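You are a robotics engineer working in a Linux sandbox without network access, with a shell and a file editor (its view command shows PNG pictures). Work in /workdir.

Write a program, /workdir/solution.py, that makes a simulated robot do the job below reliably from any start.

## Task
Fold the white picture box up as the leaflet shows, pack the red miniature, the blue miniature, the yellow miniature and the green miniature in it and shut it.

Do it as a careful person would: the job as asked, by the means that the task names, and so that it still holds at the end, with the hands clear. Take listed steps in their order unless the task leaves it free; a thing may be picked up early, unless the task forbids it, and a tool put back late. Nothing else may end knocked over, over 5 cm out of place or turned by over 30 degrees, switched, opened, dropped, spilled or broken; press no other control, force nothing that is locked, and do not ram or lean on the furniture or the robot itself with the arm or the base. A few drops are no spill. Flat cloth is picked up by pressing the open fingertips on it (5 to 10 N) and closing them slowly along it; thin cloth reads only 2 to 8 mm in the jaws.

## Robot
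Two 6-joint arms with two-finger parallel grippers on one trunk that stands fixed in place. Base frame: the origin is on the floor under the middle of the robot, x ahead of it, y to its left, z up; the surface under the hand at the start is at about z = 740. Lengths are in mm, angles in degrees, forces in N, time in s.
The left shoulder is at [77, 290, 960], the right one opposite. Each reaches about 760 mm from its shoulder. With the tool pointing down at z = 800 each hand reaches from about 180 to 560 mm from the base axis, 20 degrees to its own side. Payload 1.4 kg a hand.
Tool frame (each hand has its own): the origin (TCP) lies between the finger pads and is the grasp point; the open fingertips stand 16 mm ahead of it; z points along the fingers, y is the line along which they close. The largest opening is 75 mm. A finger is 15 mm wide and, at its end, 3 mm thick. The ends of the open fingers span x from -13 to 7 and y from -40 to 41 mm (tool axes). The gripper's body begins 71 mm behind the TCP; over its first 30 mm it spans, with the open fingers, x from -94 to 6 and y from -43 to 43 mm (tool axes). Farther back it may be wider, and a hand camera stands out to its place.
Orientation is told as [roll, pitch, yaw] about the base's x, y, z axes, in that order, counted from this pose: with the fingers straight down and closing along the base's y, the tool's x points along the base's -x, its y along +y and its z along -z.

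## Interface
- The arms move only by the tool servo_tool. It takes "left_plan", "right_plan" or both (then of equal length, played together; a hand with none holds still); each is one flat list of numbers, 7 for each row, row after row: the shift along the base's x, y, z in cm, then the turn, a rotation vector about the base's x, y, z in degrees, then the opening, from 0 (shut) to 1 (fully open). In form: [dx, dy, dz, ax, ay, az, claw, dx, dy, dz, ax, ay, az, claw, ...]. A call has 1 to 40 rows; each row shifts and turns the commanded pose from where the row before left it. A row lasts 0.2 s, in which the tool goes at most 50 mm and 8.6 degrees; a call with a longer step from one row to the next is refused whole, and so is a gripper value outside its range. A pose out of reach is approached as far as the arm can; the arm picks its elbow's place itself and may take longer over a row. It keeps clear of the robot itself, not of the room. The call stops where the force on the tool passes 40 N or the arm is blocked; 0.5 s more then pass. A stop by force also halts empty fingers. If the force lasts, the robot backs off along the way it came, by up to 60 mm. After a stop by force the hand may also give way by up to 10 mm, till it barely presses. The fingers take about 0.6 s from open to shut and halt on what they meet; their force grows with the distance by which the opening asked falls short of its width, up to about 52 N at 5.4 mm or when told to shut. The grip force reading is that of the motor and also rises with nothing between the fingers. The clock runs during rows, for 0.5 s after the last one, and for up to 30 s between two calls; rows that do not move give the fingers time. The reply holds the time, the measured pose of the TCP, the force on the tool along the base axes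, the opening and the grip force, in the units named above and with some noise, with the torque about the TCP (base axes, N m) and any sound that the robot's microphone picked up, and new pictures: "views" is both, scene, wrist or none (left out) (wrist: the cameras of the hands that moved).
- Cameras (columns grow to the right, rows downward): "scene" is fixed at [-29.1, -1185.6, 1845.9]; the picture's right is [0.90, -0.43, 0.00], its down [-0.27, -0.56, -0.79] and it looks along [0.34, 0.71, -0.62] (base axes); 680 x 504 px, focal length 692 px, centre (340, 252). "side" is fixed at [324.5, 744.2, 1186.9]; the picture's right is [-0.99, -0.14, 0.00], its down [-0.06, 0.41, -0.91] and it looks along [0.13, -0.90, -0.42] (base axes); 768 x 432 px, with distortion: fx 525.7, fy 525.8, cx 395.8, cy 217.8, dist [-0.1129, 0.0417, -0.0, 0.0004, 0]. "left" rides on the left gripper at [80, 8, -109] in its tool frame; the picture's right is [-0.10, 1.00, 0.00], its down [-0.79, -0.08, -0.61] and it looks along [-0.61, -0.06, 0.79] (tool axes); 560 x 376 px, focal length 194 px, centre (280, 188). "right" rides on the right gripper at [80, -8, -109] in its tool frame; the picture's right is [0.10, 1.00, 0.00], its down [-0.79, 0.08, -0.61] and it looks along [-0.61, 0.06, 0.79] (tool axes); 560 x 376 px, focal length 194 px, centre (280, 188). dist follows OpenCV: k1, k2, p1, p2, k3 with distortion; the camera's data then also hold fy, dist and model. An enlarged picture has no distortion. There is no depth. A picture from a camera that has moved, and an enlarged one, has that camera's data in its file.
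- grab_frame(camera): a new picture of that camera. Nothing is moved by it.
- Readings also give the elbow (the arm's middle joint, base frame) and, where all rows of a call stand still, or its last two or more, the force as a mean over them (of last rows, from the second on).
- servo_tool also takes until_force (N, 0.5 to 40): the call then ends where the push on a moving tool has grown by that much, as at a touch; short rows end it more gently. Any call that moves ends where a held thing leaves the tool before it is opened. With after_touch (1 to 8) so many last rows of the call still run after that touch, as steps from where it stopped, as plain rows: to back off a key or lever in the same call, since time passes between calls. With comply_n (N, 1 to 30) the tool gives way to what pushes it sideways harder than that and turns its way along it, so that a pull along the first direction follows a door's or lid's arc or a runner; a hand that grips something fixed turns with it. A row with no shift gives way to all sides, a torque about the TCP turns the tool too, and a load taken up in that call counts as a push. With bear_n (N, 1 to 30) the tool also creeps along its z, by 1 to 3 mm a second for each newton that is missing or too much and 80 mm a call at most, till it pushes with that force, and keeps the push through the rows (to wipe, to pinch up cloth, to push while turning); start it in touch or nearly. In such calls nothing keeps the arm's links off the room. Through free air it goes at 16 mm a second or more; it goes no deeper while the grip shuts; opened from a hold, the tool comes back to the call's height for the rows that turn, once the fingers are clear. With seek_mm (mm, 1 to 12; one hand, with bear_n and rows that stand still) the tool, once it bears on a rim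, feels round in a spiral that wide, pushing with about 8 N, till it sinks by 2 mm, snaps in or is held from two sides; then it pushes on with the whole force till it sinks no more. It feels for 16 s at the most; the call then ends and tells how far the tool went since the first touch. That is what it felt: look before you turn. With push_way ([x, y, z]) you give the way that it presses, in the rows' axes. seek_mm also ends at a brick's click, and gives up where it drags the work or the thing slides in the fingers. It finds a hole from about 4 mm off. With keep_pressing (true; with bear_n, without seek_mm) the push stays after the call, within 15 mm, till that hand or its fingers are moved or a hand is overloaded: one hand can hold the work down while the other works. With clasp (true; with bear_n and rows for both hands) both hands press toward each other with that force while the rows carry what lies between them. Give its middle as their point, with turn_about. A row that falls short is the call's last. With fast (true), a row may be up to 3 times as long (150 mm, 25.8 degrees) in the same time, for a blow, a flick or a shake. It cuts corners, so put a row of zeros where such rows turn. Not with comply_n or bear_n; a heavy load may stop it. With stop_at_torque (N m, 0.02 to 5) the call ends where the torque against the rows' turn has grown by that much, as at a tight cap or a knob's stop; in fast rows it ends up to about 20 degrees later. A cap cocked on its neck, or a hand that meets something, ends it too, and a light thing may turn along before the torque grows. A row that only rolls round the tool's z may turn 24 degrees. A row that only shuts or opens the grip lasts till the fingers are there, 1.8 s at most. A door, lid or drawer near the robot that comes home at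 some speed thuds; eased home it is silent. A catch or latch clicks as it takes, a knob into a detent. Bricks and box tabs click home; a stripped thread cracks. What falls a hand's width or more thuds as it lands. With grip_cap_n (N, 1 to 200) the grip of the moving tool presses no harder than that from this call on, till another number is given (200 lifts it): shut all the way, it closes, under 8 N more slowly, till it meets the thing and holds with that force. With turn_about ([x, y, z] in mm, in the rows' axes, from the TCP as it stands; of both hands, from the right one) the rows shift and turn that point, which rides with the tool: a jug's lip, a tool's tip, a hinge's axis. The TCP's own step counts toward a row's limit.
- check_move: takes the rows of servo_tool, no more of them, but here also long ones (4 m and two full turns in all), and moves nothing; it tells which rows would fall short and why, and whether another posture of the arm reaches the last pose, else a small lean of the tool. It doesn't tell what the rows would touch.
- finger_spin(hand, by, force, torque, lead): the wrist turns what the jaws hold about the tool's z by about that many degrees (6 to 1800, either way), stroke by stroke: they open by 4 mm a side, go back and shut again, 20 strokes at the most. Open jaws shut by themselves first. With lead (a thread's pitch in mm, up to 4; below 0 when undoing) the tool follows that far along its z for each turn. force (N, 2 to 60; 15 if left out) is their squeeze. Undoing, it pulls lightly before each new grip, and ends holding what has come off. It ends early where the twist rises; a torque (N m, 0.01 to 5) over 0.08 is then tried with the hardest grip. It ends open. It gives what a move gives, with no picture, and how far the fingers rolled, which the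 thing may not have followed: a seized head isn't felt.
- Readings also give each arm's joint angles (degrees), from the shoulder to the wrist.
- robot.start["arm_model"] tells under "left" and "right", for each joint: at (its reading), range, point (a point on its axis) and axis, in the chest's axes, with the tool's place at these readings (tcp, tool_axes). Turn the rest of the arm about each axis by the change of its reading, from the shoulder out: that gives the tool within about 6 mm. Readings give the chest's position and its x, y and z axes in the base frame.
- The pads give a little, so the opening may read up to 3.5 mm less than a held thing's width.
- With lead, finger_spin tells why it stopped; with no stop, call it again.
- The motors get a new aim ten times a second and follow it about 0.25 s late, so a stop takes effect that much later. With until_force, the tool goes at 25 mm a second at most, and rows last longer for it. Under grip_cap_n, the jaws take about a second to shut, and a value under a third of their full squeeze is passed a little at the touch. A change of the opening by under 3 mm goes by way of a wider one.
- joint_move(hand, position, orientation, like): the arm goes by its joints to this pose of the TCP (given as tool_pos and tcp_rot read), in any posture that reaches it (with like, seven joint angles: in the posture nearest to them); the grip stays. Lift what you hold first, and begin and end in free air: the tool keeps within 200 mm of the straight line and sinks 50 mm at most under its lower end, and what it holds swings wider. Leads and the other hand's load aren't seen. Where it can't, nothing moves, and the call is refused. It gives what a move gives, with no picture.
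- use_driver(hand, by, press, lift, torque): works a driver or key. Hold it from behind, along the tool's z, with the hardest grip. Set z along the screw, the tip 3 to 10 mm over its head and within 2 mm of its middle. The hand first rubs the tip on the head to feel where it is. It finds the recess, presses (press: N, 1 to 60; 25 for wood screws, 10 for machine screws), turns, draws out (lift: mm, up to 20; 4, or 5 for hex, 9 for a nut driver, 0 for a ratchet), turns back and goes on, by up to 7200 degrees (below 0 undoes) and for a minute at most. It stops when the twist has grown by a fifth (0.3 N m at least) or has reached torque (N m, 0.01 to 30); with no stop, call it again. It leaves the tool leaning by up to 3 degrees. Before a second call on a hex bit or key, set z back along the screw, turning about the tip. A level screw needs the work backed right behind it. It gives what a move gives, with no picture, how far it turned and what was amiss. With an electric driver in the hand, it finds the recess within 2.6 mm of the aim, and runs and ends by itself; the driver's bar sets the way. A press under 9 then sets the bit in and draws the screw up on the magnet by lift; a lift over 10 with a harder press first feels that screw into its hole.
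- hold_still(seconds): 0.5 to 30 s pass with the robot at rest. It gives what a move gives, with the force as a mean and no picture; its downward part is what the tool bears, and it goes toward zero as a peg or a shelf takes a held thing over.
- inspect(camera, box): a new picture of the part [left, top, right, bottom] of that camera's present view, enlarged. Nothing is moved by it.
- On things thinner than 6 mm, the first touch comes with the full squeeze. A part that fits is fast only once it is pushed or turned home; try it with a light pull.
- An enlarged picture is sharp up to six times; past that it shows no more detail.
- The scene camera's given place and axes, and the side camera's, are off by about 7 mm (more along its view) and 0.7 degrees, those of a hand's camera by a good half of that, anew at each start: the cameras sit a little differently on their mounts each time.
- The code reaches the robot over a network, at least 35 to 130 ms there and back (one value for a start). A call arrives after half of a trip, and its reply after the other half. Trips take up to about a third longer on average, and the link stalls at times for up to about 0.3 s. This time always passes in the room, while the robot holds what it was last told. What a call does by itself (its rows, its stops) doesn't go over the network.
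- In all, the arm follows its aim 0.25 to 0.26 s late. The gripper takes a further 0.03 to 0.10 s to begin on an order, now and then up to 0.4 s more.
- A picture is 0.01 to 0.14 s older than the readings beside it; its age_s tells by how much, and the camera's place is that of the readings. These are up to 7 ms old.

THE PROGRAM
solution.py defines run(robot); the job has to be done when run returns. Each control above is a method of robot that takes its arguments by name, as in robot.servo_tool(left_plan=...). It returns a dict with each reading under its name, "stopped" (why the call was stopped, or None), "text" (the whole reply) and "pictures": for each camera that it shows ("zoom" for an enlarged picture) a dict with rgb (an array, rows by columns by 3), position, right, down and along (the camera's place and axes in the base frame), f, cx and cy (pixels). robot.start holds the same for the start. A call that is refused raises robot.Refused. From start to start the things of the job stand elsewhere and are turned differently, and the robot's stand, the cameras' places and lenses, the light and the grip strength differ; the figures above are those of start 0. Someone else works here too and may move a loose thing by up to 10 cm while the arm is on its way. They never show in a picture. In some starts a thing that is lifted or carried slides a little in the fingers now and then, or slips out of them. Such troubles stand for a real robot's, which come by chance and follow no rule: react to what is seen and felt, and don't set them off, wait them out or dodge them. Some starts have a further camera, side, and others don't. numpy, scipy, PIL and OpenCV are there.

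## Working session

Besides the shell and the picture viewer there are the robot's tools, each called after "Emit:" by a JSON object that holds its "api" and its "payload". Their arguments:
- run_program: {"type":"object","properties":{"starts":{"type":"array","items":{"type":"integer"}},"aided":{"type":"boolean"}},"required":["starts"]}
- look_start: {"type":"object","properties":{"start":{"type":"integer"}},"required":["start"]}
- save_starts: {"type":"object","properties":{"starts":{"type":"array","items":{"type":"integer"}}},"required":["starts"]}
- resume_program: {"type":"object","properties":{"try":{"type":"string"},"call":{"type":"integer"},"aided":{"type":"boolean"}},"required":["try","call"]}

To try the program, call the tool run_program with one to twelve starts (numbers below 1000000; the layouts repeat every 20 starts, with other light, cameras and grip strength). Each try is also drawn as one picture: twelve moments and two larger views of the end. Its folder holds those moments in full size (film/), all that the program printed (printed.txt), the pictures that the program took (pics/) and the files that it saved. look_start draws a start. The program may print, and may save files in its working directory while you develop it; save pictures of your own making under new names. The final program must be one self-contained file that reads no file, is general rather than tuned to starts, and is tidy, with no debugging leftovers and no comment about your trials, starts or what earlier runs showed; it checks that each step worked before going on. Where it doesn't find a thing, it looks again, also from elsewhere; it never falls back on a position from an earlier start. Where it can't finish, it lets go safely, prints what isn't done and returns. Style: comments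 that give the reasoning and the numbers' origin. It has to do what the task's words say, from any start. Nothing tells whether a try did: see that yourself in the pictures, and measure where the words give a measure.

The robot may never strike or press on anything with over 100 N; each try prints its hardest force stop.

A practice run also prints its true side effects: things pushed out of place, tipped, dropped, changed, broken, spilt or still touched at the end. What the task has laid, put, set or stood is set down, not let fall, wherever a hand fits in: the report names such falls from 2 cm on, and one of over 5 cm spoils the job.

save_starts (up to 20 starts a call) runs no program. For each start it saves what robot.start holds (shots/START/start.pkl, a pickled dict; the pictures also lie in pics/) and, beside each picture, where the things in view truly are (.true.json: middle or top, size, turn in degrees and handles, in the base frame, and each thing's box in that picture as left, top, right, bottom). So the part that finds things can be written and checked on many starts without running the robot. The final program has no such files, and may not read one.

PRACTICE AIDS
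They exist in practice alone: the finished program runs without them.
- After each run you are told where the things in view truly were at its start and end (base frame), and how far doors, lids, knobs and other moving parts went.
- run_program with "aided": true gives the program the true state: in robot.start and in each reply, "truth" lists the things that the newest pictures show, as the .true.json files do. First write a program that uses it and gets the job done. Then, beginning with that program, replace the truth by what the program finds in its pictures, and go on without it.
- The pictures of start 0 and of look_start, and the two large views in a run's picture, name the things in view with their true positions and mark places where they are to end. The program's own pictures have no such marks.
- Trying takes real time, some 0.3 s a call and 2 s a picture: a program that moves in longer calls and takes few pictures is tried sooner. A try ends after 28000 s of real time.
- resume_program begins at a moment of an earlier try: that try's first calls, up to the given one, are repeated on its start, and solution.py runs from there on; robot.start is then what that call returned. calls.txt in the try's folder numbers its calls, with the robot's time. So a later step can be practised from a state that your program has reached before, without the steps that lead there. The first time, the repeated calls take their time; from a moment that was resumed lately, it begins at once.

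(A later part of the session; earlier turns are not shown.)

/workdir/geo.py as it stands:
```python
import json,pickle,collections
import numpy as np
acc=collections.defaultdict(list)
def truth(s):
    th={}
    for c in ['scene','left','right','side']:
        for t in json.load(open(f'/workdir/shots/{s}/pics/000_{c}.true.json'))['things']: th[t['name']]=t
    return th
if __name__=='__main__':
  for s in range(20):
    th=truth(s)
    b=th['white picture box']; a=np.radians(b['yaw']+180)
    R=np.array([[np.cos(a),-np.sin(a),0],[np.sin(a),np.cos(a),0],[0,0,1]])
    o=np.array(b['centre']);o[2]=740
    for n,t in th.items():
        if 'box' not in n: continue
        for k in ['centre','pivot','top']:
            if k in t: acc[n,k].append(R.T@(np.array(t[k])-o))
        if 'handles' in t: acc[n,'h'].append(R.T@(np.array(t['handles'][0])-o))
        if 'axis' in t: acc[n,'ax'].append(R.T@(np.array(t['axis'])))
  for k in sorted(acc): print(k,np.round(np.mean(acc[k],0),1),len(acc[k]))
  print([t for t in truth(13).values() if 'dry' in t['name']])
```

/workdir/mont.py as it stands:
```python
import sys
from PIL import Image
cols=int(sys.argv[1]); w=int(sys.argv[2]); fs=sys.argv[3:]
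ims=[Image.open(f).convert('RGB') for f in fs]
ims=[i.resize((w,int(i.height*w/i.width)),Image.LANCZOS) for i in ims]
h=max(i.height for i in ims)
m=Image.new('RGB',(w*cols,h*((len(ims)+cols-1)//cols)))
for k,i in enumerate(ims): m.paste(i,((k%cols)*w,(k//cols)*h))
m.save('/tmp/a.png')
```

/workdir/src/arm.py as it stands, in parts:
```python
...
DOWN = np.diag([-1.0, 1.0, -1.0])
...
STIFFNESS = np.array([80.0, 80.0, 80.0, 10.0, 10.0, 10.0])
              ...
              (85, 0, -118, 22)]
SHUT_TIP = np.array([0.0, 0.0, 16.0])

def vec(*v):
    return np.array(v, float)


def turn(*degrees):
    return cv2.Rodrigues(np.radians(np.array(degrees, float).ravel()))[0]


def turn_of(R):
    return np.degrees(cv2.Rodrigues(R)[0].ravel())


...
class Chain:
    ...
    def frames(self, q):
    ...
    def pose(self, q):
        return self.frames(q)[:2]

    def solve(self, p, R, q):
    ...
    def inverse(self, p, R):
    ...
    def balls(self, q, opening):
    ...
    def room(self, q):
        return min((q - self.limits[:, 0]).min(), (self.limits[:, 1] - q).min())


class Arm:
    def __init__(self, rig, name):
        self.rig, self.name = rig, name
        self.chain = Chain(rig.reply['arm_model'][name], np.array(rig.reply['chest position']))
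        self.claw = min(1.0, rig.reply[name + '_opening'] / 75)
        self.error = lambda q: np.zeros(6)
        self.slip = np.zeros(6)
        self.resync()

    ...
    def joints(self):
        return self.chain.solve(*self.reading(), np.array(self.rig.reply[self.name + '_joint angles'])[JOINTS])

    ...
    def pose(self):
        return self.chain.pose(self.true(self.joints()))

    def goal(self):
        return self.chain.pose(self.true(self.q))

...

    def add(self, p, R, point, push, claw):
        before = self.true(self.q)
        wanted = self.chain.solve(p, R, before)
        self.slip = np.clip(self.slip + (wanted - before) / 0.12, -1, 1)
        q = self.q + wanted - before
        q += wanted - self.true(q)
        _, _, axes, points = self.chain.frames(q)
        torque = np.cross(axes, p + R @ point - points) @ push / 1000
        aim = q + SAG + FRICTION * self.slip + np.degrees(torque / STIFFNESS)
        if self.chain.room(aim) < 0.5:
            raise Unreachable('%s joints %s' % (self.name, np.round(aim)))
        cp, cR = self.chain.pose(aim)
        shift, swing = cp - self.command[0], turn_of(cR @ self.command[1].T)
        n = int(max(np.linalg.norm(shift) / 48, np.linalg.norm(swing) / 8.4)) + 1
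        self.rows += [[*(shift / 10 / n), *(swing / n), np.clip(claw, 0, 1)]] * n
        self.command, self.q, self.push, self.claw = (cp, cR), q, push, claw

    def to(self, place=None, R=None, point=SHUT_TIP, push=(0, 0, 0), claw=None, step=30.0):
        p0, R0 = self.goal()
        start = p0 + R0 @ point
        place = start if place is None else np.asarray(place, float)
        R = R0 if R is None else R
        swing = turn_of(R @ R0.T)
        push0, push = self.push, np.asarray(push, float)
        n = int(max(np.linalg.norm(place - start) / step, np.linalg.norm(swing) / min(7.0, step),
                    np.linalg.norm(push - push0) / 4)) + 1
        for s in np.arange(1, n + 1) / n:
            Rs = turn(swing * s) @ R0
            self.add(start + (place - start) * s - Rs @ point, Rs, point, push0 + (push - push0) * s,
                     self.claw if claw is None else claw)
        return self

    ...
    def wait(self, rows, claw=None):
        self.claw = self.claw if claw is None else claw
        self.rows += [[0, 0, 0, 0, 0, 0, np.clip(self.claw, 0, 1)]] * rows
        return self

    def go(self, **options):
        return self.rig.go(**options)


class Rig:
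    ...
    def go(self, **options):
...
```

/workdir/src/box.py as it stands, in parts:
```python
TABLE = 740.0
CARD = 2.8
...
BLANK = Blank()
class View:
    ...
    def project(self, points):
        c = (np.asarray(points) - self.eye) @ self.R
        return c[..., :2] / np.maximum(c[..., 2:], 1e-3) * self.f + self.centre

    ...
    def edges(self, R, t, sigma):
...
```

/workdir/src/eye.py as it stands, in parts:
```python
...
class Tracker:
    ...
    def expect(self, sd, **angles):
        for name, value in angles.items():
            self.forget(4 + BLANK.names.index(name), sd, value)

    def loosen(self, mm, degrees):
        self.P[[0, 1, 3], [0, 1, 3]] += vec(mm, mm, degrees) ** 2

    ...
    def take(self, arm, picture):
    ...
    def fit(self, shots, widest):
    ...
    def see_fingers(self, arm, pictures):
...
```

View /tmp/a.png

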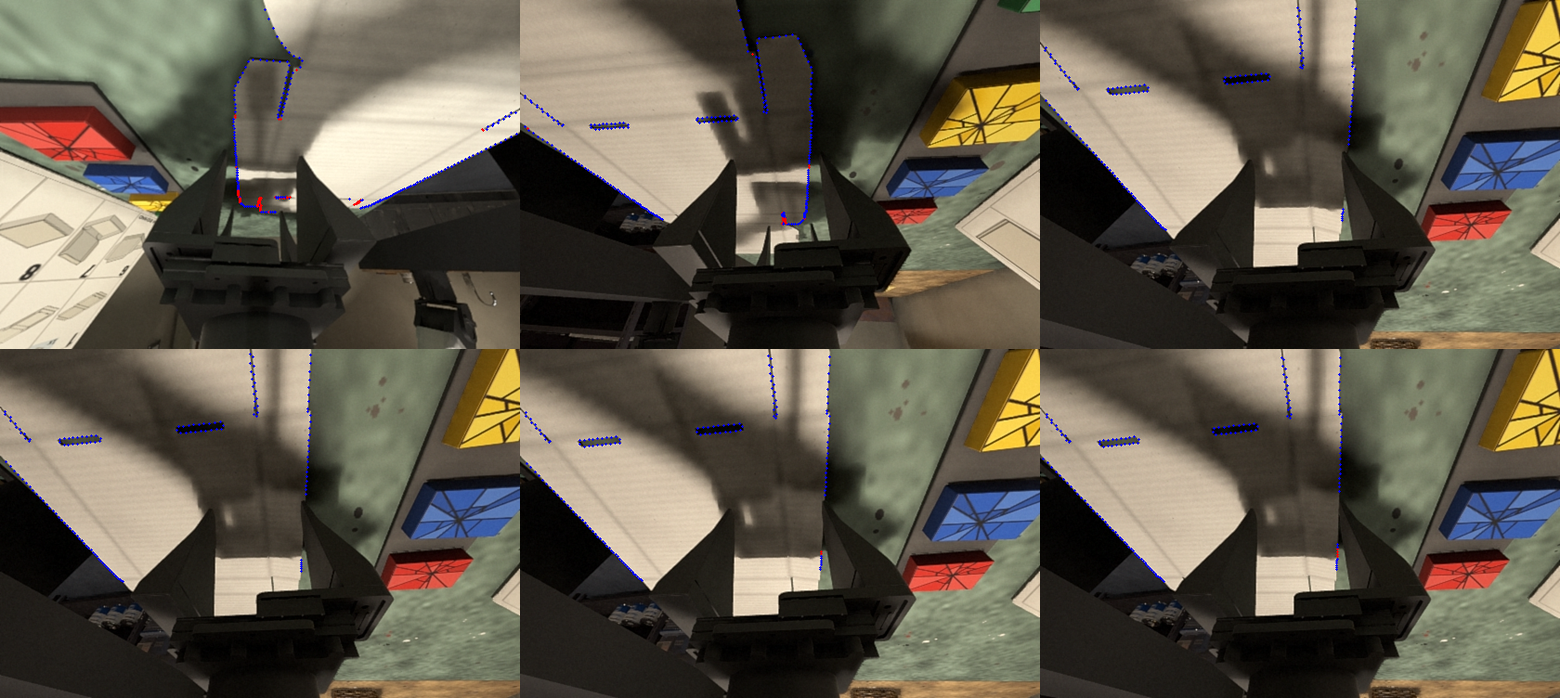

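```bash
cd /workdir
cat > /tmp/lay.py <<'E'
import sys; sys.path.insert(0,'/workdir')
from geo import *
for s in range(20):
    th=truth(s); b=th['white picture box']; yaw=(b['yaw']+360)%360-180; a=np.radians(yaw)
    R=np.array([[np.cos(a),-np.sin(a)],[np.sin(a),np.cos(a)]])
    m=np.array([th[c+' miniature']['centre'][:2] for c in ('red','blue','yellow','green') if c+' miniature' in th])
    c=m.mean(0); d=np.linalg.svd(m-c)[2][0]; d*=np.sign(d[1]); by=np.degrees(np.arctan2(-d[0],d[1]))
    n=np.array([d[1],-d[0]])
    oth=[(k,np.round(v.get('centre',v.get('top'))).astype(int).tolist()) for k,v in th.items() if 'box' not in k and 'mini' not in k]
    print(s,'box',b['centre'][:2],yaw,'row',c.round(),'yaw %.0f'%by,'n',len(m),'in box',(R.T@(c-b['centre'][:2])).round(),'x@y0 %.0f'%(c@n/n[0]),'miniyaw',[round(th[c+' miniature']['yaw']) for c in ('red','blue','yellow','green') if c+' miniature' in th],oth if s<2 else '')
import pickle
st=pickle.load(open('/workdir/shots/0/start.pkl','rb')); print(st['arm_model']['left']['range'],st['arm_model']['right']['range'])
E
python3 /tmp/lay.py; python3 mont.py 4 400 $(for s in 1 3 13 14 15 16 19 7; do echo shots/$s/pics/000_scene.png; done)
```

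```text
0 box [405.0, 65.0] 7.0 row [625.  25.] yaw 1 n 4 in box [213. -67.] x@y0 626 miniyaw [94, 89, 92, 88] []
1 box [299.0, 62.0] 18.0 row [536.   9.] yaw 1 n 4 in box [ 209. -124.] x@y0 536 miniyaw [-86, -91, -88, -92] []
2 box [371.0, 78.0] 15.0 row [564. 293.] yaw 4 n 4 in box [242. 157.] x@y0 585 miniyaw [97, 92, 95, 91] 
3 box [338.0, -65.0] 25.0 row [573.  19.] yaw 1 n 4 in box [248. -23.] x@y0 573 miniyaw [94, 89, 92, 88] 
4 box [328.0, 4.0] -10.0 row [590.   9.] yaw -8 n 4 in box [257.  51.] x@y0 589 miniyaw [85, 80, 83, 79] 
5 box [312.0, 2.0] 6.0 row [530. -94.] yaw -5 n 4 in box [ 206. -118.] x@y0 538 miniyaw [-92, -97, -94, -98] 
6 box [389.0, -27.0] -4.0 row [574. 102.] yaw -1 n 4 in box [176. 142.] x@y0 572 miniyaw [-88, -93, -90, -94] 
7 box [286.0, -27.0] -5.0 row [552.  79.] yaw -8 n 4 in box [255. 129.] x@y0 541 miniyaw [85, 80, 83, 79] 
8 box [324.0, 77.0] -7.0 row [538.  20.] yaw -0 n 4 in box [219. -30.] x@y0 538 miniyaw [-87, -92, -89, -93] 
9 box [303.0, 6.0] -2.0 row [529.  18.] yaw -4 n 4 in box [225.  20.] x@y0 528 miniyaw [-91, -96, -93, -97] 
10 box [325.0, 48.0] 4.0 row [540. -52.] yaw 8 n 4 in box [ 207. -115.] x@y0 532 miniyaw [102, 97, 100, 96] 
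11 box [357.0, 63.0] 6.0 row [575.  37.] yaw -2 n 4 in box [214. -49.] x@y0 574 miniyaw [-89, -94, -91, -95] 
12 box [334.0, 0.0] -12.0 row [578. -18.] yaw -6 n 4 in box [243.  33.] x@y0 580 miniyaw [-93, -98, -95, -99] 
13 box [309.0, 164.0] -22.0 row [536. -55.] yaw -3 n 4 in box [ 292. -118.] x@y0 539 miniyaw [-90, -95, -92, -96] 
14 box [307.0, -116.0] 14.0 row [538. -15.] yaw -10 n 4 in box [249.  42.] x@y0 541 miniyaw [-98, -103, -100, -104] 
15 box [382.0, 222.0] -8.0 row [578.  83.] yaw 5 n 4 in box [ 214. -110.] x@y0 586 miniyaw [-82, -87, -84, -88] 
16 box [449.0, 42.0] -5.0 row [624. -70.] yaw -5 n 4 in box [184. -96.] x@y0 630 miniyaw [-92, -97, -94, -98] 
17 box [396.0, 97.0] 2.0 row [582.  -8.] yaw -6 n 4 in box [ 182. -112.] x@y0 583 miniyaw [-93, -98, -95, -99] 
18 box [327.0, 167.0] 11.0 row [ 546. -106.] yaw 3 n 4 in box [ 162. -310.] x@y0 539 miniyaw [97, 92, 95, 91] 
19 box [312.0, 11.0] -25.0 row [545.  28.] yaw -6 n 4 in box [204. 114.] x@y0 542 miniyaw [-93, -98, -95, -99] 
[[-148.0, 173.0], [-88.0, 118.0], [0.0, 0.0], [2.0, 175.0], [-88.0, 88.0], [2.0, 178.0], [-118.0, 118.0]] [[-148.0, 173.0], [-88.0, 118.0], [0.0, 0.0], [2.0, 175.0], [-88.0, 88.0], [2.0, 178.0], [-118.0, 118.0]]
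```

View /tmp/a.png

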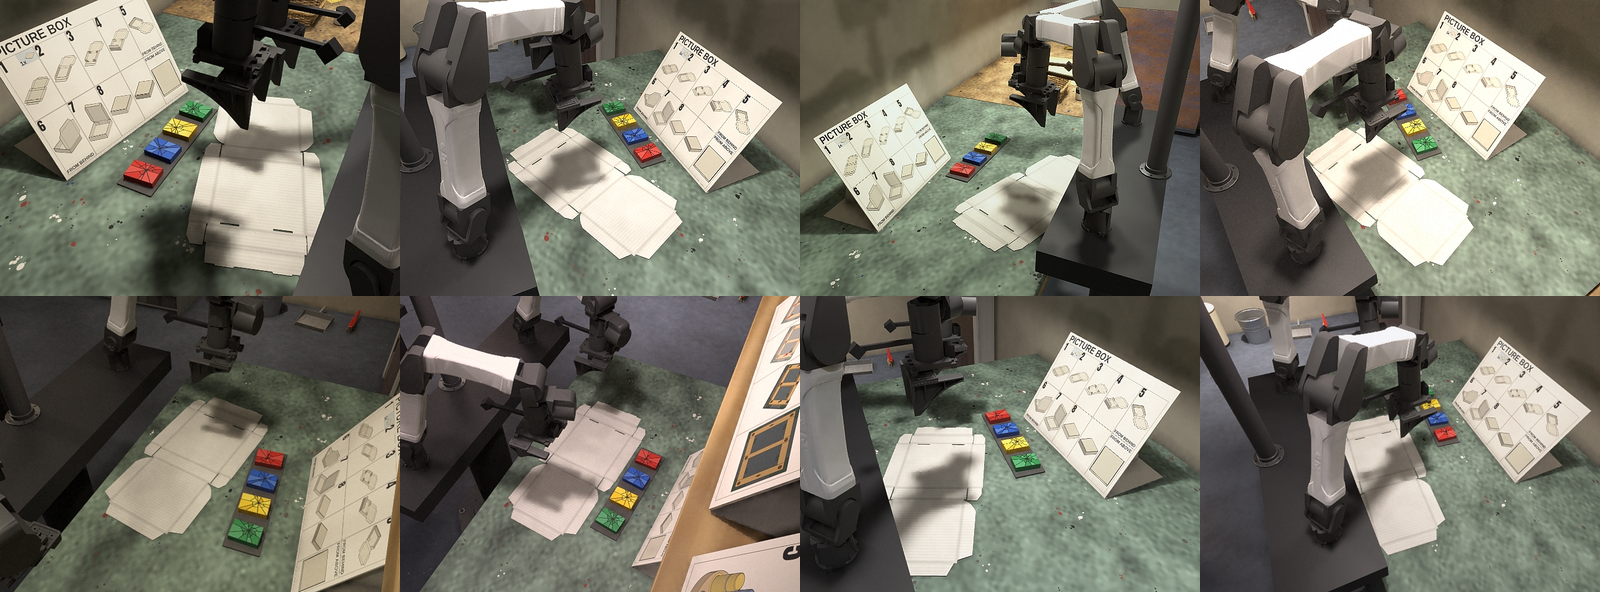

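```bash
cd /workdir
cat > /tmp/feas.py <<'E'
import sys,pickle; sys.path.insert(0,'/workdir')
exec(open('/workdir/src/arm.py').read())
st=pickle.load(open('/workdir/shots/0/start.pkl','rb'))
ch={h:Chain(st['arm_model'][h],vec(0,0,960)) for h in('left','right')}
c=ch['left']
for bx in (330,360):
  for sd in (1,-1):
    u=vec(sd,0,0); ax=np.cross(u,vec(0,0,1))
    for Y in (0,55,80):
      out=[]
      for pitch in (0,10,20,30):
        ok=[]
        for roll in range(-30,62,3):
            R=turn(ax*roll)@turn(-pitch,0,0)@turn(0,0,-90)@DOWN
            op=70 if roll<20 else 40 if roll<35 else 3
            p=vec(bx+sd*(100 if roll<20 else 90),Y,743+op/2*abs(np.sin(np.radians(roll))))-R@SHUT_TIP
            try:
                q=c.inverse(p,R); b=c.balls(q,op)
                low=b[b[:,2]-b[:,3]<880]
                if c.room(q)>8 and (low[:,0]-low[:,3]).min()>165 and (b[:,2]-b[:,3])[[i for i in range(len(b)) if i not in(0,1,6,7)]].min()>742: ok.append(roll)
            except Unreachable: pass
        out.append('p%d: %s'%(pitch,(min(ok),max(ok),len(ok)==(max(ok)-min(ok))//3+1) if ok else None))
      print(bx,'far' if sd>0 else 'near','Y',Y,*out)
E
python3 /tmp/feas.py
```

```text
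330 far Y 0 p0: (-6, 60, True) p10: (-15, 60, True) p20: (-21, 60, True) p30: (-27, 60, True)
330 far Y 55 p0: (-12, 60, True) p10: (-18, 60, True) p20: (-24, 57, True) p30: (-30, 57, True)
330 far Y 80 p0: (-15, 60, True) p10: (-21, 57, True) p20: (-24, 54, True) p30: (-30, 54, True)
330 near Y 0 p0: (3, 39, True) p10: (3, 48, True) p20: (3, 54, True) p30: (3, 60, True)
330 near Y 55 p0: (3, 45, True) p10: (3, 51, True) p20: (3, 57, True) p30: (3, 60, True)
330 near Y 80 p0: (3, 48, True) p10: (3, 51, True) p20: (3, 57, True) p30: (3, 60, True)
360 far Y 0 p0: (0, 60, True) p10: (-9, 60, True) p20: (-15, 60, True) p30: (-21, 60, True)
360 far Y 55 p0: (-9, 60, True) p10: (-15, 60, True) p20: (-18, 60, True) p30: (-24, 60, True)
360 far Y 80 p0: (-12, 60, True) p10: (-15, 60, True) p20: (-21, 60, True) p30: (-24, 57, True)
360 near Y 0 p0: (-18, 33, True) p10: (-15, 42, True) p20: (-15, 51, True) p30: (-15, 57, True)
360 near Y 55 p0: (-18, 39, True) p10: (-15, 45, True) p20: (-15, 51, True) p30: (-15, 57, True)
360 near Y 80 p0: (-18, 42, True) p10: (-15, 48, True) p20: (-15, 51, True) p30: (-15, 57, True)
```

```bash
cd /workdir && mv src/e.py src/e_ratchet.py && cp src/dev.py src/dev_old.py && python3 - <<'E'
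s=open('src/arm.py').read()
s=s.replace('''    def add(self, p, R''','''    def settle(self):
        p, R = self.chain.pose(self.joints())
        wanted, Rwanted = self.chain.pose(self.q)
        self.command = self.command[0] + p - wanted, self.command[1] @ Rwanted.T @ R
        return self

    def lack(self, point):
        p, R, axes, points = self.chain.frames(self.joints())
        wanted, Rwanted = self.chain.pose(self.q)
        J = np.cross(axes, p + R @ point - points).T
        give = J / STIFFNESS @ J.T / 1000 + np.eye(3)
        return np.linalg.solve(give, wanted + Rwanted @ point - p - R @ point)

    def grip(self):
        return self.rig.reply[self.name + '_grasp_force']

    def add(self, p, R''')
s=s.replace("self.claw = min(1.0, rig.reply[name + '_opening'] / 75)","self.claw = min(SPAN, rig.reply[name + '_opening'])")
s=s.replace("np.clip(claw, 0, 1)","np.clip(claw / SPAN, 0, 1)").replace("np.clip(self.claw, 0, 1)","np.clip(self.claw / SPAN, 0, 1)")
s=s.replace("SHUT_TIP = ","SPAN = 75.0\nSHUT_TIP = ")
s=s.replace('''        push0, push = self.push, np.asarray(push, float)
''','''        push0, push = self.push, np.asarray(push, float)
        claw0, claw = self.claw, self.claw if claw is None else claw
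''').replace('''push0 + (push - push0) * s,
                     self.claw if claw is None else claw)''','''push0 + (push - push0) * s,
                     claw0 + (claw - claw0) * s if gradually else claw)''').replace("claw=None, step=30.0)","claw=None, step=30.0, gradually=False)")
open('src/arm.py','w').write(s)
E
cat > src/job.py <<'E'


UP = vec(0, 0, 1)
CLEAR = 75.0
REACH = {'side': 39.0, 'wing': 30.5, 'flap': 32.6, 'inner': 36.4}


class Trouble(Exception):
    pass


def sin(degrees):
    return np.sin(np.radians(degrees))


def cos(degrees):
    return np.cos(np.radians(degrees))


def sprung(angle):
    return max(0.0, 0.6 * (angle - 15))


class Pinch:
    def __init__(self, job, arm, name, along, lean):
        self.job, self.arm, self.name = job, arm, name
        i = BLANK.names.index(name)
        self.axis = BLANK.axis[i]
        self.out = np.cross(UP, self.axis)
        self.reach = REACH[name.rstrip('+-')]
        self.hinge = BLANK.pivot[i] + np.abs(self.axis) * along + UP * CARD / 2
        own = 1 if arm.name == 'left' else -1
        self.upright = turn(-own * lean, 0, 0) @ turn(0, 0, -own * 90) @ DOWN if self.out[0] else turn(0, -lean, 0) @ DOWN
        self.corner = -6 * np.sign(np.round(self.upright[2, 0], 3))
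        self.inward = -np.sign(self.upright[:, 1] @ self.out)

    def R(self, roll):
        return self.job.heading() @ turn(self.axis * roll) @ self.upright

    def anchor(self, opening):
        return vec(self.corner, self.inward * opening / 2, 16)

    def spot(self, inset, height=0.0):
        return self.job.place(*(self.hinge - self.out * inset + UP * height))

    def hover(self, inset, opening, roll, height):
        self.inset, self.opening, self.roll = inset, opening, roll
        self.job.travel(self.arm, self.spot(inset, height), self.R(roll), self.anchor(opening), opening)

    def land(self, force, both=False):
        point = self.anchor(self.opening)
        self.arm.settle().to(self.spot(self.inset, 10), self.R(self.roll), point, step=8)
        self.arm.to(self.spot(self.inset), point=point, step=3)
        self.arm.to(point=self.anchor(0) if both else point, push=-UP * force)

    def bite(self, force):
        for k in range(5):
            self.arm.wait(1, claw=self.arm.opening() - (6.5 if k == 0 else 3.5)).go()
            if self.arm.grip() > force:
                break
        self.opening = self.arm.opening()

    def tilt(self, roll, force, step):
        self.roll = roll
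        self.arm.to(R=self.R(roll), point=self.anchor(self.opening), push=-UP * force, step=step)

    def leave(self, wider):
        self.arm.wait(1, claw=self.arm.opening() + wider).go()
        self.arm.to(step=3)
        p, R = self.arm.goal()
        self.arm.to(p + R @ vec(0, 0, -14) + UP * 20).go()


class Job:
    def __init__(self, robot):
        self.robot, self.rig = robot, Rig(robot)
        self.left, self.right = self.rig.left, self.rig.right
        self.eye = Tracker(self.rig)
        self.box = self.eye.box
        self.work_x = 345.0

    def heading(self):
        return turn(0, 0, self.box[3])

    def place(self, *point):
        return self.box[:3] + self.heading() @ vec(*point)

    def angle(self, name):
        return self.eye.angles[BLANK.names.index(name)]

    def on(self, name, point, **angles):
        bent = [angles.get(n, a) for n, a in zip(BLANK.names, self.eye.angles)]
        R, t = BLANK.frames(self.box, bent)
        i = BLANK.names.index(name)
        return t[i] + R[i] @ vec(*point)

    def look(self, *arms, widest=7):
        shots = [self.eye.take(a, self.robot.grab_frame(camera=a.name)['pictures'][a.name]) for a in arms]
        self.eye.loosen(3, 1.5)
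        self.eye.fit(shots, widest)

    def rise(self, arm, height=CLEAR):
        p, R = arm.goal()
        tip = p + R @ SHUT_TIP
        if tip[2] < TABLE + height - 3:
            arm.to(vec(*tip[:2], TABLE + height), step=20)

    def travel(self, arm, place, R, point=SHUT_TIP, claw=None):
        p, R0 = arm.goal()
        if np.linalg.norm((p + R0 @ point - place)[:2]) > 25 or np.linalg.norm(turn_of(R @ R0.T)) > 60:
            self.rise(arm)
            arm.swing(vec(*place[:2], max(place[2], TABLE + CLEAR)), R, point, claw)
        return arm.to(place, R, point, claw=claw, step=15)

    def park(self, arm):
        own = 1 if arm is self.left else -1
        self.travel(arm, vec(330, own * 330, TABLE + 170), DOWN, claw=SPAN)

    def calibrate(self):
        pictures = {self.left: [], self.right: []}
        views = ((40, 150, 150, -20, 0, -20), (90, 130, 110, -10, -20, -75), (60, 130, 100, -35, 0, 30))
        for k, (ahead, aside, height, roll, pitch, yaw) in enumerate(views):
            for arm, own in ((self.left, 1), (self.right, -1)):
                place = vec(max(self.box[0] + ahead, 340), np.clip(self.box[1] - 60, -60, 60) + own * aside, TABLE + height)
                arm.swing(place, turn(roll * own, pitch, 0) @ turn(0, 0, yaw * own) @ DOWN, claw=SPAN)
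            self.rig.go()
            for arm, picture in zip(pictures, self.look(self.left, self.right, widest=14 if k == 0 else 7)):
                pictures[arm].append(picture)
        for arm in pictures:
            self.eye.see_fingers(arm, pictures[arm])

    def stance(self, arm, lean, yaw):
        own = 1 if arm is self.left else -1
        return self.heading() @ turn(-own * lean, 0, 0) @ turn(0, 0, -own * yaw) @ DOWN

    def press(self, arm, x, y, force, lean=0, yaw=90, opening=SPAN):
        R = self.stance(arm, lean, yaw)
        point = vec(-6 * np.sign(np.round(R[2, 0], 3)), 0, 16)
        self.travel(arm, self.place(x, y, 14), R, point, opening)
        arm.to(self.place(x, y, CARD), point=point, step=3).to(point=point, push=-UP * force)
        return point

    def lift(self, arm):
        arm.to(step=3)
        self.rise(arm)

    def slide(self, y):
        for _ in range(3):
            shift, swing = vec(self.work_x, y) - self.box[:2], -self.box[3]
            if abs(shift[0]) < 8 and abs(shift[1]) < 25 and abs(swing) < 3:
                return
            self.park(self.right)
            point = self.press(self.left, 0, 0, 7, lean=15, yaw=60)
            p, R = self.left.goal()
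            self.left.to(p + R @ point + vec(*shift, 0), turn(0, 0, swing) @ R, point, push=-UP * 7, step=8)
            for force in (5, 3, 2, 1):
                self.left.to(point=point, push=-UP * force)
            self.lift(self.left)
            self.rig.go()
            self.box[:] += (*shift, 0, swing)
            self.eye.loosen(8, 3)
            self.look(self.left, widest=14)
        raise Trouble('the blank does not slide into place')

    def lever(self, main, helper=None):
        start = self.angle(main.name)
        inset = min(30.0, SPAN - 5 - main.reach * cos(start))
        main.hover(inset, inset + main.reach * cos(start) + 5, 0, main.reach * sin(start) + 22)
        hands = [main]
        if helper:
            helper.hover(15, 15 + helper.reach + 4, -3, 22)
            hands.append(helper)
        self.rig.go()
        self.look(*[h.arm for h in hands])
        main.land(22)
        if helper:
            helper.land(24, both=True)
        self.rig.go()
        if helper:
            helper.bite(8.5)
            helper.tilt(2.5, 24, 1.1)
            self.rig.go()
            start = 7.0
        main.bite(10)
        if helper:
            main.tilt(2, 22, 1.1)
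            self.rig.go()
            helper.leave(9)
        reach, arm = main.reach, main.arm
        inset = main.opening - reach * cos(start)
        bite = reach * sin(start) - CARD / 2
        for angle in np.linspace(start, 72, 6)[1:]:
            run, rise = inset + reach * cos(angle), reach * sin(angle) - CARD / 2
            roll = np.degrees(np.arctan2(rise, run) - np.arcsin(bite / np.hypot(run, rise)))
            span = np.sqrt(run ** 2 + rise ** 2 - bite ** 2)
            order = min(arm.claw, arm.opening() - 1.8) + span - main.opening
            main.opening = span
            force = 22 - roll / 4
            if not arm.to(main.spot(main.inset), main.R(roll), main.anchor(span), -UP * force, order, 2, True).go():
                break
            self.note(main.name)
        main.leave(15)
        self.eye.expect(12, **{main.name: sprung(70)})

    def overfold(self, hand):
        start, arm = self.angle(hand.name), hand.arm
        inset = 22 if start < 55 else 12
        opening = inset + hand.reach * cos(start) + 8
        hand.hover(inset, opening, 0, hand.reach * sin(start) + 15)
        self.rig.go()
        self.look(arm)
        hand.land(10)
        arm.wait(1, claw=opening - 8).go()
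        for roll, share in ((10, 0.78), (18, 0.6), (25, 0.4), (30, 0.2), (35, 0), (44, 0), (51, 0)):
            span = max(CARD, opening * share)
            arm.to(hand.spot(min(inset, span)), hand.R(roll), hand.anchor(span), -UP * 8, opening * share, 3, True)
            self.rig.go(); self.note(hand.name)
        self.rig.reply = self.robot.hold_still(seconds=15)
        self.note(hand.name)
        arm.to(hand.spot(CARD), hand.R(20), hand.anchor(CARD), -UP * 4, step=4).go()
        arm.to(hand.spot(10, 2), hand.R(5), hand.anchor(30), claw=30, step=5)
        self.rise(arm)
        self.rig.go()
        self.eye.expect(8, **{hand.name: 80})

    def crease(self, name, middle, apart, leans):
        for _ in range(6):
            angle = self.angle(name)
            if angle > 74:
                return
            if angle < 4:
                self.lever(Pinch(self, self.left, name, middle + apart, leans[0]),
                           Pinch(self, self.right, name, middle - apart, leans[1]))
                self.park(self.right)
            elif angle < 26:
                self.lever(Pinch(self, self.left, name, middle + 30, 10))
            else:
                self.overfold(Pinch(self, self.left, name, middle + 30, 20))
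            self.rig.go()
            self.look(self.left, widest=10)
        raise Trouble('the %s does not stay up' % name)

    def fold_far_side(self):
        self.slide(0)
        self.crease('side+', 0, 75, (15, 25))

    def fold_near_side(self):
        self.slide(0)
        self.crease('side-', 0, 75, (15, 25))

    def sweep(self, arm, name):
        i = BLANK.names.index(name)
        side, end = np.sign(BLANK.outline[i][0, 0]), np.sign(BLANK.pivot[i, 1])
        R = self.stance(arm, 0, -90)
        if side > 0:
            R = turn(0, -10, 0) @ R
        def spot(angle, height=0):
            return self.on(name, (side * 106, end * 126, -7), **{name: angle}) + UP * height
        start = self.angle(name) - 18
        self.travel(arm, spot(start, 45), R, claw=0).go()
        self.look(arm)
        arm.settle().to(spot(start), step=8)
        for angle in np.arange(start + 12, 148, 12):
            arm.to(spot(angle), step=8)
        arm.to(spot(148)).wait(10).go()
        self.note(name, arm)
        arm.to(spot(110), step=8).to(spot(70), step=8).to(spot(70, 50), step=15).go()
        self.eye.expect(10, **{name: 78})
        self.look(arm)

    def fold_ears(self):
        self.slide(0)
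        for arm, holder, y, pair in ((self.left, self.right, -150, 'ear'), (self.right, self.left, 140, 'heel')):
            self.park(arm)
            self.press(holder, 0, y, 20, lean=15)
            self.rig.go()
            for name in (pair + '+', pair + '-'):
                for _ in range(3):
                    if self.angle(name) < 65:
                        self.sweep(arm, name)
            self.lift(holder)
            self.rise(arm)
            self.rig.go()

    def note(self, name, arm=None):
        pass


STEPS = ['calibrate', 'fold_far_side', 'fold_near_side', 'fold_ears']
E
cat > src/dev.py <<'E'


import pickle,builtins,os,traceback
DRY=os.getcwd().startswith('/tmp/dry')
LOG=open('log.txt','w')
def log(*a): builtins.print(*a,file=LOG,flush=True)
def f1(v,f='%.1f'): return '('+' '.join(f%x for x in np.ravel(v))+')'
TN={'left side':'side+','right side':'side-','left front ear':'ear+','right front ear':'ear-','left back ear':'heel+','right back ear':'heel-','front wall':'front','wall top':'top','inner wall':'inner','back wall':'back','lid':'lid','left lid wing':'wing+','right lid wing':'wing-','lid flap':'flap'}
def tr(r): return {t['name'].replace('white picture box','').strip():t for t in r.get('truth',[])}
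def tangs(r): return {TN[k]:v['now'] for k,v in tr(r).items() if 'now' in v and k in TN}
def save(n,rgb): cv2.imwrite(n+'.jpg',rgb[...,::-1],[cv2.IMWRITE_JPEG_QUALITY,92])
def draw(v,R,t):
    im=v.rgb.copy(); keep,P,sl,miss,w=v.edges(R,t,1)
    for u,ww in zip(v.project(P),w): cv2.circle(im,tuple(int(x) for x in np.round(u)),1,(255,0,0) if ww<.4 else (0,0,255),-1)
    return im
class Spy:
    def __init__(s,robot,start,n): s.r,s.start,s.n,s.Refused=robot,start,n,robot.Refused; s.truth={}; s.box=None; s.things={}
    def __getattr__(s,k):
        def call(**a):
            r=getattr(s.r,k)(**a); s.n+=1; s.truth.update(tangs(r)); s.seen=tangs(r); s.things.update(tr(r))
            if '' in tr(r): t=tr(r)['']; s.box=vec(*t['centre'],(t['yaw']+360)%360-180,t['tilt'])
            for l in r['text'].split('\n'):
                if l and not l.startswith(('time','left_','right_','chest','left joints','right joints','stops so far')) and k in('servo_tool','hold_still'): log('  >>',s.n,l[:130])
            return r
        return call
class Dev(Job):
    n=0; rec=[]
    def local(s,P): return s.heading().T@(P-s.box[:3])
    def look(s,*arms,widest=7):
        pics=[s.robot.grab_frame(camera=a.name)['pictures'][a.name] for a in arms]
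        shots=[s.eye.take(a,p) for a,p in zip(arms,pics)]
        prior=s.eye.x[:19].copy(),np.sqrt(np.diag(s.eye.P)[:19])
        if not DRY:
            s.eye.expect(1,**s.robot.truth); s.eye.loosen(3,1.5)
            if s.off is not None and np.abs((s.robot.box[[0,1,3]]+s.off)-s.box[[0,1,3]]).max()>8: log('  jump',f1(s.robot.box[[0,1,3]]+s.off-s.box[[0,1,3]])); s.box[[0,1,3]]=s.robot.box[[0,1,3]]+s.off
        q=s.eye.fit(shots,widest) if not DRY else (0,0)
        if DRY: return pics
        s.off=s.box[[0,1,3]]-s.robot.box[[0,1,3]]
        s.rec.append(dict(shots=[(v.rgb,v.free,v.eye,v.R,v.f,v.centre) for v,_,_ in shots],x=s.eye.x[:19].copy(),prior=prior,truth=dict(s.robot.truth),things=dict(s.robot.things)))
        for v,a,_ in shots: save('v%03d'%s.n,draw(v,*s.eye.frames())); s.n+=1
        log('v%03d'%(s.n-1),'#%d'%s.robot.n,''.join(a.name[0] for a in arms),'%d/%d'%q,f1(s.box,'%.0f'),'off',f1(s.off,'%.0f'),' '.join('%s=%.0f'%(k,v) for k,v in s.robot.truth.items() if abs(v-s.last.get(k,0))>1.5)); s.last.update({k:v for k,v in s.robot.truth.items() if abs(v-s.last.get(k,0))>1.5})
        return pics
    def note(s,name,arm=None,keep=False):
        arm=arm or s.left
        r=s.robot.inspect(camera=arm.name,box=[100,20,460,300]); R=s.rig.reply
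        if keep: save('v%03d'%s.n,r['pictures']['zoom']['rgb']); s.n+=1
        p,Rr=arm.pose(); gp,gR=arm.goal()
        log('   ',' '.join('%s=%.0f'%(n,s.robot.truth.get(n,-99)) for n in name.split()),'o%.1f/%.1f g%.0f'%(arm.opening(),arm.claw,arm.grip()),'e',f1(s.heading().T@(p+Rr@SHUT_TIP-gp-gR@SHUT_TIP),'%.0f'),'push',f1(arm.push,'%.0f'),'F',f1(R[arm.name+'_force'],'%.0f'))
    def shot(s,cam='scene',at=(0,0,20),w=110):
        if DRY: return
        if cam in('left','right'): box=[100,20,460,300]
        else:
            u=View(s.robot.start['pictures'][cam]).project(s.place(*at)); box=[int(max(0,u[0]-w)),int(max(0,u[1]-w*.7)),int(u[0]+w),int(u[1]+w*.7)]
        r=s.robot.inspect(camera=cam,box=box); save('v%03d'%s.n,r['pictures']['zoom']['rgb']); log('v%03d'%s.n,'zoom',cam); s.n+=1
    def state(s):
        e=s.eye
        return dict(start=s.robot.start,n=s.robot.n,truth=s.robot.truth,tbox=s.robot.box,things=s.robot.things,reply={k:v for k,v in s.rig.reply.items() if k!='pictures'},x=e.x,P=e.P,seen=[e.seen_at[a] for a in(s.left,s.right)],
            arms=[{k:getattr(a,k) for k in('command','q','push','claw','slip','rows')} for a in(s.left,s.right)],job={k:v for k,v in s.__dict__.items() if k not in('robot','rig','left','right','eye','box','n','last')})
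    def restore(s,c):
        e=s.eye; e.x[:]=c['x']; e.P[:]=c['P']; s.rig.reply=c['reply']; s.robot.truth,s.robot.box,s.robot.things=c['truth'],c['tbox'],c['things']; s.__dict__.update(c['job'])
        for a,q,d in zip((s.left,s.right),c['seen'],c['arms']): e.seen_at[a]=q; a.__dict__.update(d)
def run(robot):
    c=pickle.load(open(RESUME,'rb')) if RESUME else None
    if DRY and c: robot.r.update(c['reply'])
    spy=Spy(robot,c['start'] if c else robot.start,c['n'] if c else 0); s=Dev(spy); s.off=None; s.last={}
    if c: s.restore(c)
    else:
        t=tr(robot.start)['']; s.box[:]=*t['centre'][:2],740,(t['yaw']+360)%360-180
    try:
        for step in TODO or STEPS:
            log('==',step,'#%d'%spy.n); pickle.dump(s.state(),open('ck_%s.pkl'%step,'wb')); getattr(s,step)(); s.rig.go()
        pickle.dump(s.state(),open('ck_end.pkl','wb'))
    except Exception: log(traceback.format_exc()[-900:])
    log('== end #%d'%spy.n); pickle.dump(s.rec,open('rec.pkl','wb'))
E
cat > mk <<'E'
#!/bin/bash
# ./mk START [RUN CKPT [steps...]]   builds the dev solution (optionally resuming) and dry-runs it
cd /workdir; S=$1; R=None; T='[]'
if [ -n "$2" ]; then D=$(ls -d runs/$2*_start$S | tail -1); R="'/workdir/$D/ck_$3.pkl'"; C=$3; shift 3; T=$(python3 -c "import sys;print(sys.argv[1:])" "$@"); [ "$T" = '[]' ] && T="STEPS[STEPS.index('$C'):]"
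python3 -c "import pickle;print('resume try','$(basename $D)','call',pickle.load(open($R,'rb'))['n'])"; fi
(cat src/arm.py src/box.py src/eye.py src/job.py src/dev.py; [ -f src/x.py ] && cat src/x.py; echo "RESUME=$R; TODO=$T") > solution.py
python3 dry.py $((S%20)) 2>&1 | tail -4; grep -v '^   [ a-z+=0-9-]* o[0-9]' /tmp/dry/log.txt | tail -8
E
cat > lg <<'E'
#!/bin/bash
cd /workdir; cut -c1-190 $(./last $1)/log.txt | tail -n ${2:-200}
E
./mk 4
```

```text
dry ok
    ~~~~~~~~^^^^^^^^^^^^^^^^^^^^^^^^^^^^^^^^^^^^^^^^^^^^^^^^^^^^^^^^^^^^^^^^^^^^^^^^^^^^^^^^^
             claw0 + (claw - claw0) * s if gradually else claw)
             ^^^^^^^^^^^^^^^^^^^^^^^^^^^^^^^^^^^^^^^^^^^^^^^^^^
  File "/workdir/solution.py", line 166, in add
    raise Unreachable('%s joints %s' % (self.name, np.round(aim)))
<run_path>.Unreachable: left joints [ 30.  59.  68.  89.  54. -66.]

== end #94
```

```bash
cd /workdir && sed -i "s/except Exception: log(traceback.format_exc()\[-900:\])/except Exception as e: log('CRASH',repr(e),[(f.name,f.lineno) for f in traceback.extract_tb(e.__traceback__)])/" src/dev.py && ./mk 4
```

```text
dry ok
== calibrate #0
== fold_far_side #9
== fold_near_side #65
CRASH Unreachable('left joints [ 30.  59.  68.  89.  54. -66.]') [('run', 894), ('fold_near_side', 783), ('crease', 766), ('lever', 736), ('leave', 605), ('to', 185), ('add', 166)]
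== end #94
```

```bash
cd /workdir && python3 - <<'E'
s=open('src/job.py').read()
i=s.index("    def leave(self, wider)"); j=s.index("class Job")
s=s[:i]+'''    def leave(self):
        self.arm.to(point=self.anchor(self.opening), claw=self.wide, step=3)
        self.arm.to(self.spot(self.inset, 5), self.R(3), self.anchor(self.wide), step=7)
        self.job.rise(self.arm)
        self.arm.go()


'''+s[j:]
s=s.replace("self.inset, self.opening, self.roll = inset, opening, roll","self.inset, self.opening, self.wide, self.roll = inset, opening, opening, roll")
s=s.replace("helper.leave(9)","helper.leave()").replace("main.leave(15)","main.leave()")
s=s.replace("0, 75, (15, 25))","0, 72, (20, 22))")
open('src/job.py','w').write(s)
E
./mk 4; ./mk 9; ./mk 16
```

```text
dry ok
== calibrate #0
== fold_far_side #9
== fold_near_side #63
== fold_ears #115
CRASH Unreachable('left joints [ 29.  32. 114.  25.  95. 118.]') [('run', 894), ('fold_ears', 814), ('sweep', 798), ('to', 185), ('add', 166)]
== end #118
dry ok
== calibrate #0
== fold_far_side #9
== fold_near_side #63
== fold_ears #115
CRASH Unreachable('left joints [ 29.  32. 114.  25.  95. 118.]') [('run', 894), ('fold_ears', 814), ('sweep', 798), ('to', 185), ('add', 166)]
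== end #118
dry ok
== calibrate #0
== fold_far_side #9
== fold_near_side #64
== fold_ears #116
CRASH Unreachable('left joints [ 29.  32. 114.  25.  95. 118.]') [('run', 894), ('fold_ears', 814), ('sweep', 798), ('to', 185), ('add', 166)]
== end #119
```

```bash
cd /workdir && sed -i 's/R = self.stance(arm, 0, -90)/R = self.stance(arm, 0, -55)/; s/start = self.angle(name) - 18/start = self.angle(name) - 30/' src/job.py && ./mk 16; ./mk 4
```

```text
dry ok
== calibrate #0
== fold_far_side #9
== fold_near_side #64
== fold_ears #116
== end #145
dry ok
== calibrate #0
== fold_far_side #9
== fold_near_side #63
== fold_ears #115
== end #144
```

Emit:
{"api": "run_program", "payload": {"starts": [4], "aided": true}}

```text
start 4: the program ran to its end; ended at 29 s after 15 calls; force stops 0; side effects: none; picture: runs/039_start4/film.png
truly, at the start (base frame, mm): white picture box middle [328.0, 4.0, 741.0], turned 170.0 degrees; red miniature middle [573.0, -113.0, 754.0], turned 85.0 degrees; white picture box inside top [327.0, 3.0, 743.0], turned 170.0 degrees; blue miniature middle [585.0, -31.0, 754.0], turned 80.0 degrees; yellow miniature middle [596.0, 50.0, 754.0], turned 83.0 degrees; green miniature middle [607.0, 131.0, 754.0], turned 79.0 degrees; white picture box back wall middle [308.0, -110.0, 741.0], turned to -0.0 degrees (shut 90.0, open 0.0); white picture box inner wall middle [355.0, 164.0, 741.0], turned to 0.0 degrees (shut 90.0, open 0.0); white picture box wall top middle [351.0, 142.0, 741.0], turned to 0.0 degrees (shut 90.0, open 0.0); white picture box front wall middle [347.0, 119.0, 741.0], turned to -0.0 degrees (shut 90.0, open 0.0); white picture box left back ear middle [417.0, -128.0, 741.0], turned to 0.0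 degrees (shut 90.0, open 0.0); white picture box lid middle [289.0, -220.0, 741.0], turned to 0.0 degrees (shut 90.0, open 0.0); white picture box right back ear middle [199.0, -91.0, 741.0], turned to 0.0 degrees (shut 90.0, open 0.0); white picture box right front ear middle [238.0, 139.0, 741.0], turned to 0.0 degrees (shut 90.0, open 0.0); white picture box left front ear middle [457.0, 101.0, 741.0], turned to 0.0 degrees (shut 90.0, open 0.0); white picture box left lid wing middle [389.0, -239.0, 741.0], turned to 0.0 degrees (shut 90.0, open 0.0)
truly, at the end (base frame, mm): white picture box middle [334.0, 5.0, 741.0], turned 169.0 degrees; red miniature middle [573.0, -113.0, 754.0], turned 85.0 degrees; white picture box inside top [334.0, 4.0, 743.0], turned 169.0 degrees; blue miniature middle [585.0, -31.0, 754.0], turned 80.0 degrees; yellow miniature middle [596.0, 50.0, 754.0], turned 83.0 degrees; green miniature middle [607.0, 131.0, 754.0], turned 79.0 degrees; white picture box left side middle [443.0, -15.0, 742.0], turned to 0.0 degrees (shut 90.0, open 0.0); white picture box back wall middle [313.0, -109.0, 741.0], turned to 0.0 degrees (shut 90.0, open 0.0); white picture box front wall middle [355.0, 120.0, 742.0], turned to 0.0 degrees (shut 90.0, open 0.0); white picture box right side middle [225.0, 26.0, 742.0], turned to 0.0 degrees (shut 90.0, open 0.0); white picture box left back ear middle [422.0, -128.0, 742.0], turned to 0.0 degrees (shut 90.0, open 0.0); white picture box wall top middle [360.0, 142.0, 742.0], turned to -0.0 degrees (shut 90.0, open 0.0); white picture box left front ear middle [465.0, 101.0, 742.0], turned to 0.0 degrees (shut 90.0, open 0.0); white picture box right back ear middle [204.0, -88.0, 742.0], turned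 to 0.0 degrees (shut 90.0, open 0.0); white picture box inner wall middle [364.0, 164.0, 742.0], turned to -0.0 degrees (shut 90.0, open 0.0); white picture box lid flap middle [273.0, -323.0, 741.0], turned to -0.0 degrees (shut 90.0, open 0.0)
truly, parts that move: white picture box back wall turns from 90 (shut) to 0 (open) degrees: -0 at the start, -0 to -0 on the way, 0 at the end; white picture box inner wall turns from 90 (shut) to 0 (open) degrees: 0 at the start, 0 to 0 on the way, -0 at the end; white picture box wall top turns from 90 (shut) to 0 (open) degrees: 0 at the start, 0 to 0 on the way, -0 at the end; white picture box front wall turns from 90 (shut) to 0 (open) degrees: -0 at the start, -0 to -0 on the way, 0 at the end; white picture box left back ear turns from 90 (shut) to 0 (open) degrees: 0 at the start, 0 to 0 on the way, 0 at the end; white picture box lid turns from 90 (shut) to 0 (open) degrees: 0 at the start, 0 to 0 on the way, 0 at the end; white picture box right back ear turns from 90 (shut) to 0 (open) degrees: 0 at the start, 0 to 0 on the way, 0 at the end; white picture box right front ear turns from 90 (shut) to 0 (open) degrees: 0 at the start, 0 to 0 on the way, 0 at the end
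```

```bash
cd /workdir && ./lg 4
```

```text
== calibrate #0
v001 #3 lr 726/788 (326 5 740 -8) off (-2 1 2) 
v003 #6 lr 480/552 (327 7 739 -8) off (-1 3 2) 
v005 #9 lr 496/518 (328 8 739 -8) off (-0 4 2) 
== fold_far_side #9
  jump (-14.2 8.9 -8.3)
v006 #11 l 317/337 (326 8 740 -9) off (-5 3 1) 
  jump (-18.1 7.6 -8.7)
v007 #13 l 317/337 (327 8 740 -9) off (-5 3 1) 
  jump (-15.6 8.4 -9.8)
v008 #15 l 315/336 (330 9 740 -9) off (-4 4 2) 
CRASH Trouble('the blank does not slide into place') [('run', 894), ('fold_far_side', 778), ('slide', 697)]
== end #15
```

```bash
cd /workdir && cat > src/x.py <<'E'
def xdrag(s):
    L=s.left; s.park(s.right)
    for force,d,rot in ((8,(0,15,0),0),(16,(0,-15,0),0),(12,(0,0,0),4),(12,(-12,0,0),0)):
        point=s.press(L,0,0,force,lean=15,yaw=60); s.rig.go(); log('P',force,d,rot); s.note('lid'); 
        p,R=L.goal(); c=p+R@point; extra=np.zeros(3)
        for k in range(1,5):
            extra=extra+L.lack(point)*(1,1,0)*(k>1)
            L.to(c+vec(*d)*k,turn(0,0,rot*k)@R,point,push=extra-UP*force,step=8).go(); s.note('lid'); log('       ',f1(s.robot.box))
        for f in (.75,.5,.35,.2,.1,0,-.2): L.to(point=point,push=-UP*force*f)
        s.lift(L); s.rig.go(); s.look(L); log('       ',f1(s.robot.box))
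Dev.xdrag=xdrag
E
./mk 4 039 fold_far_side xdrag
```

```text
resume try 039_start4 call 9
dry ok
        (328.0 4.0 741.0 -10.0 0.0)
P 12 (-12, 0, 0) 0
        (328.0 4.0 741.0 -10.0 0.0)
        (328.0 4.0 741.0 -10.0 0.0)
        (328.0 4.0 741.0 -10.0 0.0)
        (328.0 4.0 741.0 -10.0 0.0)
        (328.0 4.0 741.0 -10.0 0.0)
== end #57
```

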